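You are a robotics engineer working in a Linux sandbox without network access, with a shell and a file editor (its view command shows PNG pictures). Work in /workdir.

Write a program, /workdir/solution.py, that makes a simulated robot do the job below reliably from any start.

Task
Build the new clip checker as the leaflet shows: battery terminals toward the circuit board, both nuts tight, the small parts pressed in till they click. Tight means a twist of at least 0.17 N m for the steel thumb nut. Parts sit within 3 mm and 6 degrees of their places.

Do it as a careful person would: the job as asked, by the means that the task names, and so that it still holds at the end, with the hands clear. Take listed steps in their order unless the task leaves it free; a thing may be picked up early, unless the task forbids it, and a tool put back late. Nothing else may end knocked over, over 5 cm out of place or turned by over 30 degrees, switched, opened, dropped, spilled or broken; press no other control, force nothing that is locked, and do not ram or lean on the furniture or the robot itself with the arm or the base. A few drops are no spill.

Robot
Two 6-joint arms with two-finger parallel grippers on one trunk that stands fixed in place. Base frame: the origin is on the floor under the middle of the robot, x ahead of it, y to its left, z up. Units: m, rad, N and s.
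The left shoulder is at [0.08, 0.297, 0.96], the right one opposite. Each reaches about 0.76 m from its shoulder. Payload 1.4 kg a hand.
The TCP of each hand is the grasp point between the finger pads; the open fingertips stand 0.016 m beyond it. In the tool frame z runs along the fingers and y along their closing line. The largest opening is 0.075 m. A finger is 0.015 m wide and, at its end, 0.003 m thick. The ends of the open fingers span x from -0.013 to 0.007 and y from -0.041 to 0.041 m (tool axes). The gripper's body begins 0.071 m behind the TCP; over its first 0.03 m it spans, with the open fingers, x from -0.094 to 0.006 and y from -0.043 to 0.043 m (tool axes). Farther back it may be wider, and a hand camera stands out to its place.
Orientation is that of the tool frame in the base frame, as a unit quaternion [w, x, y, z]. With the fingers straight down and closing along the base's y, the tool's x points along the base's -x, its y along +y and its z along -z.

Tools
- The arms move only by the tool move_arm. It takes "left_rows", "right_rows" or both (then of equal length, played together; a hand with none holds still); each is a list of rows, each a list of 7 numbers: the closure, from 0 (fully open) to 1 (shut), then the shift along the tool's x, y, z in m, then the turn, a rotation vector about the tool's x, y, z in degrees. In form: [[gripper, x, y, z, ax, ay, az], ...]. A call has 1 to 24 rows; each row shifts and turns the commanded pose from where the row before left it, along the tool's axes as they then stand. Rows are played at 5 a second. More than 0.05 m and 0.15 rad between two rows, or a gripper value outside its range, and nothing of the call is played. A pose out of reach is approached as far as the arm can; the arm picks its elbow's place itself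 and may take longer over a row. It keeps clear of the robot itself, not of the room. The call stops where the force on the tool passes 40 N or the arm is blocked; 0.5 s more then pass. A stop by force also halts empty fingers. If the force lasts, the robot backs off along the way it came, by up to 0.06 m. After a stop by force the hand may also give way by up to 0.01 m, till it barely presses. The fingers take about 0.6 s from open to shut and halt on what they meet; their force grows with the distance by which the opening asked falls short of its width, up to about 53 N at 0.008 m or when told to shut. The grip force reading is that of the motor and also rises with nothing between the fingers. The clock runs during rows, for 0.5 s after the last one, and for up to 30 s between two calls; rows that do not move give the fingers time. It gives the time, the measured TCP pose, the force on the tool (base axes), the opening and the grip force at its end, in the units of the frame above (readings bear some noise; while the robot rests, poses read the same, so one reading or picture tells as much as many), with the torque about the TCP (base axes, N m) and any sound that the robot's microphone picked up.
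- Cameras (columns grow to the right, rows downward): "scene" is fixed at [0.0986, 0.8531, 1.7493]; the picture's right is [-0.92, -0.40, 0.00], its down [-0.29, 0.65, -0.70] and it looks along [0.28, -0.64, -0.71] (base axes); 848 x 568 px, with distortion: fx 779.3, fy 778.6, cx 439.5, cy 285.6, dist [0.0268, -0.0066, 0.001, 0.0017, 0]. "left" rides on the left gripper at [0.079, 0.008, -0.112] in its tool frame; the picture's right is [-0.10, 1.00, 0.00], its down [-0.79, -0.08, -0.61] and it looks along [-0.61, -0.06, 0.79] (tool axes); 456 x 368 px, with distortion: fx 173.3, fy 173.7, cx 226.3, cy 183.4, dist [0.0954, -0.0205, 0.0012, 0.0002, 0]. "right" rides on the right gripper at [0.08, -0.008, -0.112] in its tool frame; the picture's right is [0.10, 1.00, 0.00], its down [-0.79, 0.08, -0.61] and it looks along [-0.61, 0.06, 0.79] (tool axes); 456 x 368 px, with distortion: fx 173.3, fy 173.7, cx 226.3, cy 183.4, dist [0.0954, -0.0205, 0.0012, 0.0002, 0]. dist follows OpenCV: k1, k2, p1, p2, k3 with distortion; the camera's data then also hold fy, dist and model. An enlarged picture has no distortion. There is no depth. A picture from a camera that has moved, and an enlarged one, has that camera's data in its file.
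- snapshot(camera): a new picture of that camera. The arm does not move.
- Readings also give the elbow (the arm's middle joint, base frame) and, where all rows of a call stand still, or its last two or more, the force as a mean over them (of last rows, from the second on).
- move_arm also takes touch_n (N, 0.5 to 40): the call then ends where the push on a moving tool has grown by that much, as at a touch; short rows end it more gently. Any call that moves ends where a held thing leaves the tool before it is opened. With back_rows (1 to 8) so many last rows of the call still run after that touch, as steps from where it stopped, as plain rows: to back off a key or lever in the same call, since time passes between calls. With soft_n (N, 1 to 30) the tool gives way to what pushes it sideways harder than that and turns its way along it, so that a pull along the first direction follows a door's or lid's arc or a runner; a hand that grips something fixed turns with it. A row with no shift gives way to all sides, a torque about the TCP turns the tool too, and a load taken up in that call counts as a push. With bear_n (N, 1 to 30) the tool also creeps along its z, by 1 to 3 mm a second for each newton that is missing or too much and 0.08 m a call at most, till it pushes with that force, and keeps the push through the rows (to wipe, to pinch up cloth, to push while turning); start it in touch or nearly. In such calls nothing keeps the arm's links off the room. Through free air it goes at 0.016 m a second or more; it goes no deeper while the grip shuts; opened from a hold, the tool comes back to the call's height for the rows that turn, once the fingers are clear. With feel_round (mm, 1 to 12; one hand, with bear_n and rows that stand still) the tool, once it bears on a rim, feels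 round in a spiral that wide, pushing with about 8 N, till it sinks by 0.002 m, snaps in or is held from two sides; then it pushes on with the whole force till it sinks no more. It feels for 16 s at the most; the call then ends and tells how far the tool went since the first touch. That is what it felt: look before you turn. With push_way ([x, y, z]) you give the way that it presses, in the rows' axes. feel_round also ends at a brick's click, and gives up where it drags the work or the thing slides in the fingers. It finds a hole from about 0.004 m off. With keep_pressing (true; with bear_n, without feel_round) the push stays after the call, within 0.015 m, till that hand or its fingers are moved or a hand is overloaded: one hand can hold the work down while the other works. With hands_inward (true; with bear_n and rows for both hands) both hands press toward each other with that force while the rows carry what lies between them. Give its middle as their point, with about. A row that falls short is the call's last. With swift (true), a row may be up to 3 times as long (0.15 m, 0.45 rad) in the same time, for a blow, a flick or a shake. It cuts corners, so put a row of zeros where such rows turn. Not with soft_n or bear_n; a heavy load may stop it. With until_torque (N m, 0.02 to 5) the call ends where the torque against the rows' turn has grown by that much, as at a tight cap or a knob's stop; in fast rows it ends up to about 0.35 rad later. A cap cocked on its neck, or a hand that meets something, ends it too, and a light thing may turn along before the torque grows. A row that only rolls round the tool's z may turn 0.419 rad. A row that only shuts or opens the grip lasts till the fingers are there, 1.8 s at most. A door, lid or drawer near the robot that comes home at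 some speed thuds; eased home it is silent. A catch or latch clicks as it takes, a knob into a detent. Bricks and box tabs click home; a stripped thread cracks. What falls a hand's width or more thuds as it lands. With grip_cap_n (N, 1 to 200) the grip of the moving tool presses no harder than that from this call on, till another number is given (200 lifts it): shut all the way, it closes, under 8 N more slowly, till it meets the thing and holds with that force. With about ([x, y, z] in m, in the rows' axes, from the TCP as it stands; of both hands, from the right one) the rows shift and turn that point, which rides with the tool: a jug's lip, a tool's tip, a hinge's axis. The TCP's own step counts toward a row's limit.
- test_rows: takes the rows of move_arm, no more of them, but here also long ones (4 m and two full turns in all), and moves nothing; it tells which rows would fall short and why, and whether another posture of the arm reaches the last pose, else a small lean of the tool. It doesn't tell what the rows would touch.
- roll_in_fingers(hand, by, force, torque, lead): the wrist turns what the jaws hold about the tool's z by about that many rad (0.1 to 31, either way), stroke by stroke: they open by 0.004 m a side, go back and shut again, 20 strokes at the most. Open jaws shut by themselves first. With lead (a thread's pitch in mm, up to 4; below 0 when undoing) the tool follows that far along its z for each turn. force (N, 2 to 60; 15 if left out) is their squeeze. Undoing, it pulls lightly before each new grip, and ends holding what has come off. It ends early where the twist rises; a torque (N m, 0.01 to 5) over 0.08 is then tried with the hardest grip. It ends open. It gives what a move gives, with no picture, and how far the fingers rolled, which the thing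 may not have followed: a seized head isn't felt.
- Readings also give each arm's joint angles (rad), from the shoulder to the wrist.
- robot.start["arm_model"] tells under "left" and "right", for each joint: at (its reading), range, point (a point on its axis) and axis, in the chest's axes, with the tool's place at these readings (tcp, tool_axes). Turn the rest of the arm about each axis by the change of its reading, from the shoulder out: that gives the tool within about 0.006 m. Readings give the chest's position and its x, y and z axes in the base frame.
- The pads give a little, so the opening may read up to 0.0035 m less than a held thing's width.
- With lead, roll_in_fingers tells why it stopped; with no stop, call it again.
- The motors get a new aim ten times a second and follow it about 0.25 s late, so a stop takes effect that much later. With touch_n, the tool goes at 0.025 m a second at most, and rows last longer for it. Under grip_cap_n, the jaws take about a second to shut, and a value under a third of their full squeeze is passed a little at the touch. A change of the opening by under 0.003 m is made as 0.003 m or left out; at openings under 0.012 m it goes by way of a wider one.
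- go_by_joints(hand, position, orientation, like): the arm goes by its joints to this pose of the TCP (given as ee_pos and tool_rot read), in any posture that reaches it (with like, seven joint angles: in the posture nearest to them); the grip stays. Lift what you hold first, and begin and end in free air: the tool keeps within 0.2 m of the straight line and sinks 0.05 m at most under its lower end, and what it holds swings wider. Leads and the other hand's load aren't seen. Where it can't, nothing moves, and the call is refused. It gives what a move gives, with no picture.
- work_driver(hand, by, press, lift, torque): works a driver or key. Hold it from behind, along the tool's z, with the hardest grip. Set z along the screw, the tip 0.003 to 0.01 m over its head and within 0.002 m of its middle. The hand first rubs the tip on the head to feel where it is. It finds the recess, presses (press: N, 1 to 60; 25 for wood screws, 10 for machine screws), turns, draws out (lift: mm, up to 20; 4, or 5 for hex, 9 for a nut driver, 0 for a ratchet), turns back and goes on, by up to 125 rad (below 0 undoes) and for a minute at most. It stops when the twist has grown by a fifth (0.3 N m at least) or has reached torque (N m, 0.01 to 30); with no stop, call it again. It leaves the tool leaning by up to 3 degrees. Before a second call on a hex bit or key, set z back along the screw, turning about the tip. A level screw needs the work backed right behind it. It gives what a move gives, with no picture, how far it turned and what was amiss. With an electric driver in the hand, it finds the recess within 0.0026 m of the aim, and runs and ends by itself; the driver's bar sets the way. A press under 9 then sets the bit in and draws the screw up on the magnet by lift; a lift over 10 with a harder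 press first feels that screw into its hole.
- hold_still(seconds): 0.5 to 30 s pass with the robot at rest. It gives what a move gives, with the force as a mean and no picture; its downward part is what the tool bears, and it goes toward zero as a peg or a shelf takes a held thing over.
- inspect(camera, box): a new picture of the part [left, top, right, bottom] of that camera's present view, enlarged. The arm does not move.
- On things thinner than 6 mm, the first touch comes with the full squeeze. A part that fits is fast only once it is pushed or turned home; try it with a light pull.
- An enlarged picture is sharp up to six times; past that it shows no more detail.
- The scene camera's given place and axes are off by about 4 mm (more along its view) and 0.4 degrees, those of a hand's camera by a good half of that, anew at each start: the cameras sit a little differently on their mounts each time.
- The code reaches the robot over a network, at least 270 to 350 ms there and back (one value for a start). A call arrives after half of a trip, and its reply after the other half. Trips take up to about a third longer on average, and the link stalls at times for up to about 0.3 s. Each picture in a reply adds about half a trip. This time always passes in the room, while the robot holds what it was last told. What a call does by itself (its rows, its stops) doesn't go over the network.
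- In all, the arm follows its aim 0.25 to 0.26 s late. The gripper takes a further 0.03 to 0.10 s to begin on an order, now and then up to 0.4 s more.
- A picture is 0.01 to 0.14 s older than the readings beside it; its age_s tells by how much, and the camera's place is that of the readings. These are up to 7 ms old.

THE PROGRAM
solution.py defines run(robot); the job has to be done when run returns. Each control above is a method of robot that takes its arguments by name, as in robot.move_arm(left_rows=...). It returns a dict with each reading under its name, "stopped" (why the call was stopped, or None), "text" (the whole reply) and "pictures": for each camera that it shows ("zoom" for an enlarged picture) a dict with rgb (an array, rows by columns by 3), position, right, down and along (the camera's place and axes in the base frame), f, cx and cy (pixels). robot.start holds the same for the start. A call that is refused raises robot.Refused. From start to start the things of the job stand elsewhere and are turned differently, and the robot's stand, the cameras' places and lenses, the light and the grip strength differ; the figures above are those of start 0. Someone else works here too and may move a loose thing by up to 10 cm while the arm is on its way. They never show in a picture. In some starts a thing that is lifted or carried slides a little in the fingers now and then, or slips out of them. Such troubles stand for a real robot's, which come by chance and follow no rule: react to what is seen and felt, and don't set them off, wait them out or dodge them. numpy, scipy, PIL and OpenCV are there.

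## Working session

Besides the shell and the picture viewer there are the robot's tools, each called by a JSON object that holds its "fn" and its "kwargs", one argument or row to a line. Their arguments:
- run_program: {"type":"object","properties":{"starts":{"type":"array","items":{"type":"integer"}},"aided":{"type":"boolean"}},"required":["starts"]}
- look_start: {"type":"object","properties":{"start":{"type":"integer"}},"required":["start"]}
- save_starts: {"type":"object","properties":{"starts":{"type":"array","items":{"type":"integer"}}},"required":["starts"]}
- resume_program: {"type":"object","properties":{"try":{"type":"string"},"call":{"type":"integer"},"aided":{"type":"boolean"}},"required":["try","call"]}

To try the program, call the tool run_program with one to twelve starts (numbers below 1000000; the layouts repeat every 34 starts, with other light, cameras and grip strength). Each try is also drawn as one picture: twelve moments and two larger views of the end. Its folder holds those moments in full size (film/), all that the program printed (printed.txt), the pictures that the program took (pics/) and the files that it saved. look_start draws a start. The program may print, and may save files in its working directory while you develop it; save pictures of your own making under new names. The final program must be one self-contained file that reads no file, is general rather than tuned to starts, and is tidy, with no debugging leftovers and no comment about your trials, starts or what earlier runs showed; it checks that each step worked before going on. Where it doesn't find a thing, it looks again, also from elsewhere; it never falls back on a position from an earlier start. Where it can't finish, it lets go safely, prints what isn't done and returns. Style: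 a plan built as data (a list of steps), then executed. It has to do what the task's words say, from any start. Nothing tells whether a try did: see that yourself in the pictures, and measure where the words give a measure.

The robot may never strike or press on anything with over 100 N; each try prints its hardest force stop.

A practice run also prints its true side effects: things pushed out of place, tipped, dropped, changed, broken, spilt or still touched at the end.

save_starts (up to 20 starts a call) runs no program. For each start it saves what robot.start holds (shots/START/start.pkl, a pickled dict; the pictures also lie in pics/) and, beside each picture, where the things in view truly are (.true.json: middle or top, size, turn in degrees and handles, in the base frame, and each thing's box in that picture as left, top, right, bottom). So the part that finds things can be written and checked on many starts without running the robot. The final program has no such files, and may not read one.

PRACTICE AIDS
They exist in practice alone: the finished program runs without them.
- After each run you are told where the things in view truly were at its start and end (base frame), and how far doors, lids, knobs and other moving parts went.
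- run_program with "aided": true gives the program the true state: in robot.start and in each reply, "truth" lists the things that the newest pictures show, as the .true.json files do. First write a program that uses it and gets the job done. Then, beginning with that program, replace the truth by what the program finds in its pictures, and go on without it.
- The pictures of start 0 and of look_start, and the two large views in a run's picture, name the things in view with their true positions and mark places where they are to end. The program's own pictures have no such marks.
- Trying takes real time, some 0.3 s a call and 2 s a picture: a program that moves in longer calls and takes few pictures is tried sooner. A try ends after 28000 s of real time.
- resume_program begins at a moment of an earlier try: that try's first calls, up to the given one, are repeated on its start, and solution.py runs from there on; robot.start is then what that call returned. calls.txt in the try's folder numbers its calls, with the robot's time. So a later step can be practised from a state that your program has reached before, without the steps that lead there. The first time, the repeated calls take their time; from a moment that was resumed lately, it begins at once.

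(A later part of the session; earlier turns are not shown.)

{"fn": "run_program", "kwargs": {
  "starts": [32,33,54,59,62,64]
}}

```text
start 32: the program ran to its end; ended at 2824 s after 1038 calls; force stops 0; side effects: none; picture: runs/045_start32/film.png
truly, at the start (base frame, m): ballast block middle [0.37, -0.039, 0.758], turned -108.0 degrees; block battery middle [0.636, -0.254, 0.753], turned 13.0 degrees; circuit board middle [0.619, -0.03, 0.758], turned -179.0 degrees; checker panel middle [0.617, 0.16, 0.757], turned -176.0 degrees; plug-in relay middle [0.317, -0.095, 0.759], turned 77.0 degrees; buzzer middle [0.429, -0.185, 0.758], turned -91.0 degrees; test nest middle [0.289, 0.185, 0.751], turned 10.0 degrees; rocker unit middle [0.422, 0.013, 0.759], turned 109.0 degrees; test key top middle [0.478, -0.2, 0.758], turned 173.0 degrees; orange lamp lens middle [0.292, -0.141, 0.747], turned -153.0 degrees; green lamp lens middle [0.326, 0.025, 0.757], turned -26.0 degrees; red lamp lens middle [0.313, -0.043, 0.757], turned 69.0 degrees; steel thumb nut middle [0.395, 0.184, 0.757], turned -60.0 degrees; steel thumb nut middle [0.469, 0.104, 0.757], turned 176.0 degrees; folded blue t-shirt middle [0.447, -0.399, 0.77], turned -89.0 degrees; orange t-shirt middle [0.461, 0.351, 0.77], its own corners (two of the hem, then the upper outer ends) [[0.407, 0.333, 0.741], [0.419, 0.396, 0.741], [0.448, 0.447, 0.741], [0.507, 0.329, 0.745]], the middle of its top edge [0.45, 0.404, 0.771], 21% lying open
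truly, at the end (base frame, m): ballast block middle [0.532, 0.014, 0.762], turned 90.0 degrees; block battery middle [0.48, 0.014, 0.762], turned -90.0 degrees; circuit board middle [0.62, -0.03, 0.757], turned -180.0 degrees; checker panel middle [0.617, 0.16, 0.757], turned -177.0 degrees; plug-in relay middle [0.317, -0.095, 0.759], turned 76.0 degrees; buzzer middle [0.429, -0.185, 0.758], turned -91.0 degrees; test nest middle [0.289, 0.185, 0.751], turned 10.0 degrees; rocker unit middle [0.422, 0.013, 0.759], turned 109.0 degrees; test key top middle [0.478, -0.2, 0.758], turned 172.0 degrees; orange lamp lens middle [0.292, -0.141, 0.747], turned -153.0 degrees; green lamp lens middle [0.326, 0.025, 0.757], turned -26.0 degrees; red lamp lens middle [0.313, -0.043, 0.757], turned 69.0 degrees; steel thumb nut middle [0.395, 0.184, 0.757], turned -60.0 degrees; steel thumb nut middle [0.469, 0.104, 0.757], turned 176.0 degrees; folded blue t-shirt middle [0.447, -0.399, 0.77], turned -89.0 degrees; orange t-shirt middle [0.461, 0.351, 0.77], its own corners (two of the hem, then the upper outer ends) [[0.407, 0.333, 0.741], [0.419, 0.396, 0.741], [0.448, 0.447, 0.741], [0.507, 0.329, 0.745]], the middle of its top edge [0.45, 0.404, 0.771], 21% lying open
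truly, parts that move: sample box right lid wing turns from 90 (shut) to 0 (open) degrees: 0 at the start, 0 to 0 on the way, 0 at the end; sample box lid flap turns from 90 (shut) to 0 (open) degrees: 0 at the start, 0 to 0 on the way, 0 at the end
ballast: the ballast does not show where it was put
Stopped, because the ballast is nowhere to be seen. Not fitted: ballast, circuit board, buzzer, relay, panel, nut, nut, key top, rocker, nest, red lens, green lens, orange lens.

start 33: the program ran to its end; ended at 3439 s after 1626 calls; force stops 0; side effects: none; picture: runs/045_start33/film.png
truly, at the start (base frame, m): ballast block middle [0.37, 0.07, 0.758], turned 84.0 degrees; block battery middle [0.449, -0.106, 0.758], turned -2.0 degrees; circuit board middle [0.605, -0.068, 0.759], turned 107.0 degrees; checker panel middle [0.536, 0.31, 0.757], turned 4.0 degrees; plug-in relay middle [0.287, 0.098, 0.749], turned -90.0 degrees; buzzer middle [0.633, 0.125, 0.748], turned 89.0 degrees; test nest middle [0.301, 0.164, 0.758], turned -63.0 degrees; rocker unit middle [0.46, -0.049, 0.759], turned 131.0 degrees; test key top middle [0.402, 0.135, 0.758], turned 34.0 degrees; orange lamp lens middle [0.344, 0.232, 0.757], turned -11.0 degrees; green lamp lens middle [0.349, 0.013, 0.757], turned 180.0 degrees; red lamp lens middle [0.504, -0.074, 0.757], turned -149.0 degrees; steel thumb nut middle [0.381, 0.4, 0.747], turned 104.0 degrees; steel thumb nut middle [0.337, 0.315, 0.757], turned 72.0 degrees; folded blue t-shirt middle [0.447, -0.249, 0.77], turned -89.0 degrees; folded green t-shirt middle [0.453, -0.243, 0.75], turned -91.0 degrees
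truly, at the end (base frame, m): ballast block middle [0.532, 0.164, 0.762], turned 90.0 degrees; block battery middle [0.481, 0.163, 0.762], turned -90.0 degrees; circuit board middle [0.508, 0.099, 0.769], turned -90.0 degrees; checker panel middle [0.508, 0.129, 0.795], turned -90.0 degrees; plug-in relay middle [0.529, 0.085, 0.771], turned 92.0 degrees; test nest middle [0.526, 0.154, 0.804], turned 90.0 degrees; rocker unit middle [0.471, 0.164, 0.801], turned 90.0 degrees; test key top middle [0.465, 0.11, 0.801], turned 78.0 degrees; orange lamp lens middle [0.548, 0.107, 0.801], turned -126.0 degrees; green lamp lens middle [0.52, 0.107, 0.801], turned 17.0 degrees; red lamp lens middle [0.492, 0.107, 0.801], turned -33.0 degrees; steel thumb nut middle [0.52, 0.059, 0.799], turned -82.0 degrees; steel thumb nut middle [0.52, 0.199, 0.799], turned 57.0 degrees; folded blue t-shirt middle [0.447, -0.249, 0.77], turned -89.0 degrees; folded green t-shirt middle [0.453, -0.243, 0.75], turned -91.0 degrees; assembly board middle [0.462, 0.13, 0.751], turned -90.0 degrees
truly, parts that move: sample box right lid wing turns from 90 (shut) to 0 (open) degrees: 0 at the start, 0 to 0 on the way, 0 at the end; sample box lid flap turns from 90 (shut) to 0 (open) degrees: 0 at the start, 0 to 0 on the way, 0 at the end
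green lens: the green lens is not where it was
The clip checker is built.

start 54: the program ran to its end; ended at 3504 s after 1699 calls; force stops 0; side effects: none; picture: runs/045_start54/film.png
truly, at the start (base frame, m): ballast block middle [0.352, 0.114, 0.758], turned -100.0 degrees; block battery middle [0.507, -0.083, 0.758], turned -95.0 degrees; circuit board middle [0.547, -0.008, 0.759], turned -90.0 degrees; checker panel middle [0.543, 0.331, 0.757], turned 98.0 degrees; plug-in relay middle [0.324, 0.281, 0.759], turned 83.0 degrees; buzzer middle [0.465, 0.026, 0.758], turned -145.0 degrees; test nest middle [0.413, -0.035, 0.761], turned 27.0 degrees; rocker unit middle [0.412, 0.296, 0.759], turned -36.0 degrees; test key top middle [0.295, -0.078, 0.748], turned -52.0 degrees; orange lamp lens middle [0.402, 0.018, 0.757], turned -40.0 degrees; green lamp lens middle [0.626, 0.124, 0.747], turned 175.0 degrees; red lamp lens middle [0.47, -0.077, 0.757], turned 52.0 degrees; steel thumb nut middle [0.298, 0.373, 0.749], turned -146.0 degrees; steel thumb nut middle [0.601, 0.054, 0.757], turned -173.0 degrees; folded blue t-shirt middle [0.447, -0.249, 0.77], turned -89.0 degrees; folded green t-shirt middle [0.453, -0.243, 0.75], turned -91.0 degrees
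truly, at the end (base frame, m): ballast block middle [0.533, 0.164, 0.762], turned -90.0 degrees; block battery middle [0.481, 0.163, 0.762], turned -90.0 degrees; circuit board middle [0.508, 0.098, 0.769], turned -90.0 degrees; checker panel middle [0.509, 0.129, 0.795], turned -90.0 degrees; plug-in relay middle [0.529, 0.084, 0.771], turned -91.0 degrees; buzzer middle [0.494, 0.084, 0.77], turned -179.0 degrees; test nest middle [0.526, 0.153, 0.803], turned -90.0 degrees; rocker unit middle [0.472, 0.164, 0.801], turned -90.0 degrees; test key top middle [0.466, 0.11, 0.801], turned -141.0 degrees; orange lamp lens middle [0.374, 0.11, 0.757], turned 70.0 degrees; green lamp lens middle [0.521, 0.107, 0.801], turned 107.0 degrees; red lamp lens middle [0.493, 0.107, 0.801], turned -56.0 degrees; steel thumb nut middle [0.52, 0.06, 0.799], turned 65.0 degrees; steel thumb nut middle [0.52, 0.2, 0.799], turned 99.0 degrees; folded blue t-shirt middle [0.447, -0.249, 0.77], turned -89.0 degrees; folded green t-shirt middle [0.453, -0.243, 0.75], turned -91.0 degrees
truly, parts that move: sample box right lid wing turns from 90 (shut) to 0 (open) degrees: 0 at the start, 0 to 0 on the way, 0 at the end; sample box lid flap turns from 90 (shut) to 0 (open) degrees: 0 at the start, 0 to 0 on the way, 0 at the end
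battery: the battery does not go into its place
battery: something lies where the battery was to be put down
green lens: moving it out from behind the case
green lens: the green lens is not held as planned
green lens: moving it out from behind the case
Stopped, because the time is up. Not fitted: orange lens.

start 59: the program ran to its end; ended at 5651 s after 2482 calls; force stops 0; side effects: none; picture: runs/045_start59/film.png
truly, at the start (base frame, m): ballast block middle [0.405, -0.26, 0.758], turned -91.0 degrees; block battery middle [0.663, -0.145, 0.758], turned 11.0 degrees; circuit board middle [0.538, -0.224, 0.759], turned -121.0 degrees; checker panel middle [0.572, 0.113, 0.757], turned 0.0 degrees; plug-in relay middle [0.453, -0.285, 0.759], turned 87.0 degrees; buzzer middle [0.685, -0.194, 0.748], turned 90.0 degrees; test nest middle [0.363, -0.168, 0.761], turned 124.0 degrees; rocker unit middle [0.379, -0.112, 0.759], turned 178.0 degrees; test key top middle [0.459, 0.106, 0.758], turned 88.0 degrees; orange lamp lens middle [0.344, -0.232, 0.747], turned -173.0 degrees; green lamp lens middle [0.402, 0.137, 0.757], turned 24.0 degrees; red lamp lens middle [0.419, 0.067, 0.757], turned -22.0 degrees; steel thumb nut middle [0.444, 0.195, 0.752], turned 177.0 degrees; steel thumb nut middle [0.342, -0.031, 0.747], turned 126.0 degrees; sample box right lid wing middle [0.402, 0.583, 0.741], turned to 0.0 degrees (shut 90.0, open 0.0); sample box lid flap middle [0.502, 0.491, 0.741], turned to 0.0 degrees (shut 90.0, open 0.0)
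truly, at the end (base frame, m): block battery middle [0.531, -0.035, 0.762], turned -90.0 degrees; checker panel middle [0.557, -0.07, 0.795], turned -90.0 degrees; buzzer middle [0.544, -0.115, 0.77], turned 68.0 degrees; test nest middle [0.364, -0.168, 0.761], turned 124.0 degrees; rocker unit middle [0.38, -0.112, 0.759], turned 178.0 degrees; test key top middle [0.387, 0.085, 0.758], turned 85.0 degrees; orange lamp lens middle [0.344, -0.232, 0.747], turned -173.0 degrees; green lamp lens middle [0.402, 0.137, 0.757], turned 24.0 degrees; red lamp lens middle [0.419, 0.067, 0.757], turned -22.0 degrees; steel thumb nut middle [0.444, 0.195, 0.752], turned 177.0 degrees; steel thumb nut middle [0.57, 0.0, 0.799], turned 133.0 degrees; sample box right lid wing middle [0.402, 0.583, 0.741], turned to 0.0 degrees (shut 90.0, open 0.0); sample box lid flap middle [0.502, 0.491, 0.741], turned to 0.0 degrees (shut 90.0, open 0.0); orange t-shirt middle [0.511, 0.301, 0.77], its own corners (two of the hem, then the upper outer ends) [[0.457, 0.283, 0.741], [0.469, 0.346, 0.741], [0.498, 0.397, 0.741], [0.557, 0.279, 0.745]], the middle of its top edge [0.5, 0.354, 0.771], 21% lying open; sample box lid middle [0.502, 0.586, 0.741], turned to 0.0 degrees (shut 90.0, open 0.0); sample box right back ear middle [0.392, 0.687, 0.741], turned to 0.0 degrees (shut 90.0, open 0.0)
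truly, parts that move: sample box right lid wing turns from 90 (shut) to 0 (open) degrees: 0 at the start, 0 to 0 on the way, 0 at the end; sample box lid flap turns from 90 (shut) to 0 (open) degrees: 0 at the start, 0 to 0 on the way, 0 at the end; sample box right back ear turns from 90 (shut) to 0 (open) degrees: 0 at the start, 0 to 0 on the way, 0 at the end; sample box lid turns from 90 (shut) to 0 (open) degrees: 0 at the start, 0 to 0 on the way, 0 at the end
nut: the nut does not go into its place
nut: the nut does not go into its place
Stopped, because the nut is nowhere to be seen. Not fitted: nut, key top, rocker, nest, red lens, green lens, orange lens.

start 62: the program ran to its end; ended at 3675 s after 1656 calls; force stops 0; side effects: none; picture: runs/045_start62/film.png
truly, at the start (base frame, m): ballast block middle [0.537, -0.042, 0.752], turned -77.0 degrees; block battery middle [0.309, 0.002, 0.758], turned -175.0 degrees; circuit board middle [0.447, -0.108, 0.759], turned -90.0 degrees; checker panel middle [0.385, 0.255, 0.757], turned -1.0 degrees; plug-in relay middle [0.325, -0.179, 0.759], turned 24.0 degrees; buzzer middle [0.495, 0.012, 0.758], turned 92.0 degrees; test nest middle [0.259, -0.172, 0.761], turned -68.0 degrees; rocker unit middle [0.323, 0.124, 0.759], turned -86.0 degrees; test key top middle [0.182, 0.182, 0.749], turned -95.0 degrees; orange lamp lens middle [0.196, 0.122, 0.747], turned -57.0 degrees; green lamp lens middle [0.217, -0.106, 0.757], turned 35.0 degrees; red lamp lens middle [0.508, 0.074, 0.757], turned -85.0 degrees; steel thumb nut middle [0.251, 0.15, 0.757], turned -143.0 degrees; steel thumb nut middle [0.251, 0.061, 0.757], turned -144.0 degrees; assembly board middle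 [0.362, 0.03, 0.751], turned -90.0 degrees; checker case middle [0.407, 0.03, 0.777], turned -90.0 degrees
truly, at the end (base frame, m): block battery middle [0.38, 0.062, 0.762], turned -90.0 degrees; circuit board middle [0.407, -0.001, 0.769], turned -90.0 degrees; checker panel middle [0.408, 0.029, 0.795], turned -90.0 degrees; plug-in relay middle [0.428, -0.015, 0.771], turned 91.0 degrees; test nest middle [0.426, 0.054, 0.804], turned -90.0 degrees; rocker unit middle [0.371, 0.064, 0.801], turned -91.0 degrees; test key top middle [0.365, 0.01, 0.801], turned 138.0 degrees; orange lamp lens middle [0.448, 0.007, 0.801], turned 112.0 degrees; green lamp lens middle [0.42, 0.007, 0.801], turned -2.0 degrees; red lamp lens middle [0.392, 0.007, 0.801], turned -115.0 degrees; steel thumb nut middle [0.419, -0.04, 0.799], turned -129.0 degrees; steel thumb nut middle [0.419, 0.1, 0.799], turned 56.0 degrees; assembly board middle [0.362, 0.03, 0.751], turned -90.0 degrees; checker case middle [0.407, 0.03, 0.777], turned -90.0 degrees; orange t-shirt middle [0.361, 0.401, 0.77], its own corners (two of the hem, then the upper outer ends) [[0.307, 0.383, 0.741], [0.319, 0.446, 0.741], [0.348, 0.497, 0.741], [0.407, 0.379, 0.745]], the middle of its top edge [0.35, 0.454, 0.771], 21% lying open; folded blue t-shirt middle [0.347, -0.349, 0.77], turned -89.0 degrees
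truly, parts that move: sample box right lid wing turns from 90 (shut) to 0 (open) degrees: 0 at the start, 0 to 0 on the way, 0 at the end; sample box lid flap turns from 90 (shut) to 0 (open) degrees: 0 at the start, 0 to 0 on the way, 0 at the end
key top: the key top is not where it was
key top: the key top is not where it was
key top: go_by_joints was refused: it found no way there; nothing moved
rocker: the rocker is not where it was
green lens: there is no way to bring the green lens to its place
orange lens: the orange lens is not where it was
The clip checker is built.

start 64: the program ran to its end; ended at 4863 s after 1635 calls; force stops 0; side effects: none; picture: runs/045_start64/film.png
truly, at the start (base frame, m): ballast block middle [0.666, 0.046, 0.757], turned -69.0 degrees; block battery middle [0.337, 0.004, 0.753], turned -124.0 degrees; circuit board middle [0.597, -0.058, 0.759], turned -90.0 degrees; checker panel middle [0.603, 0.256, 0.757], turned 18.0 degrees; plug-in relay middle [0.396, 0.039, 0.759], turned -78.0 degrees; buzzer middle [0.491, -0.054, 0.758], turned -9.0 degrees; test nest middle [0.378, 0.32, 0.761], turned -81.0 degrees; rocker unit middle [0.546, -0.14, 0.759], turned 175.0 degrees; test key top middle [0.453, -0.058, 0.758], turned -92.0 degrees; orange lamp lens middle [0.409, 0.071, 0.757], turned -105.0 degrees; green lamp lens middle [0.423, 0.108, 0.757], turned -13.0 degrees; red lamp lens middle [0.328, -0.126, 0.747], turned -11.0 degrees; steel thumb nut middle [0.383, 0.118, 0.757], turned 73.0 degrees; steel thumb nut middle [0.444, 0.362, 0.747], turned -113.0 degrees; folded blue t-shirt middle [0.497, -0.299, 0.77], turned -89.0 degrees; folded green t-shirt middle [0.503, -0.293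, 0.75], turned -91.0 degrees
truly, at the end (base frame, m): ballast block middle [0.688, 0.012, 0.748], turned -80.0 degrees; block battery middle [0.53, 0.114, 0.762], turned -90.0 degrees; circuit board middle [0.597, -0.058, 0.759], turned -90.0 degrees; checker panel middle [0.603, 0.256, 0.757], turned 18.0 degrees; plug-in relay middle [0.396, 0.039, 0.759], turned -78.0 degrees; buzzer middle [0.491, -0.054, 0.758], turned -9.0 degrees; test nest middle [0.378, 0.32, 0.761], turned -81.0 degrees; rocker unit middle [0.546, -0.14, 0.759], turned 175.0 degrees; test key top middle [0.453, -0.058, 0.758], turned -92.0 degrees; orange lamp lens middle [0.409, 0.071, 0.757], turned -105.0 degrees; green lamp lens middle [0.423, 0.108, 0.757], turned -13.0 degrees; red lamp lens middle [0.328, -0.126, 0.747], turned -11.0 degrees; steel thumb nut middle [0.383, 0.118, 0.757], turned 73.0 degrees; steel thumb nut middle [0.444, 0.362, 0.747], turned -113.0 degrees; folded blue t-shirt middle [0.497, -0.299, 0.77], turned -89.0 degrees; folded green t-shirt middle [0.503, -0.293, 0.75], turned -91.0 degrees
truly, parts that move: sample box lid flap turns from 90 (shut) to 0 (open) degrees: 0 at the start, 0 to 0 on the way, 0 at the end
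ballast: the ballast has moved
ballast: the ballast has moved
ballast: the ballast has moved
ballast: there is no way to bring the ballast to its place
ballast: the ballast is not where it was
ballast: there is no way to bring the ballast to its place
ballast: the ballast is not where it was
ballast: the ballast has moved
ballast: the ballast is not where it was
ballast: the ballast has moved
ballast: the ballast has moved
ballast: there is no way to bring the ballast to its place
ballast: there is no way to bring the ballast to its place
ballast: there is no way to bring the ballast to its place
ballast: there is no way to bring the ballast to its place
ballast: there is no way to bring the ballast to its place
ballast: there is no way to bring the ballast to its place
ballast: the ballast has moved
ballast: there is no way to bring the ballast to its place
Stopped, because the time is up. Not fitted: ballast, circuit board, buzzer, relay, panel, nut, nut, key top, rocker, nest, red lens, green lens, orange lens.
```

```bash
cd /workdir/dev; sed -i 's/^PATIENCE = .*/PATIENCE = 7 * 3600/' src/j_building.py; python3 build.py final; python3 unused.py; diff solution_042.py ../solution.py
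```

```text
2359 lines
once: ['run']
long []
True
2079c2079
< PATIENCE = 103 * 60
---
> PATIENCE = 7 * 3600
```

{"fn": "save_starts", "kwargs": {
  "starts": [0]
}}

```text
shots/0: start.pkl, pics/000_scene.true.json, pics/000_right.true.json, pics/000_left.true.json
```

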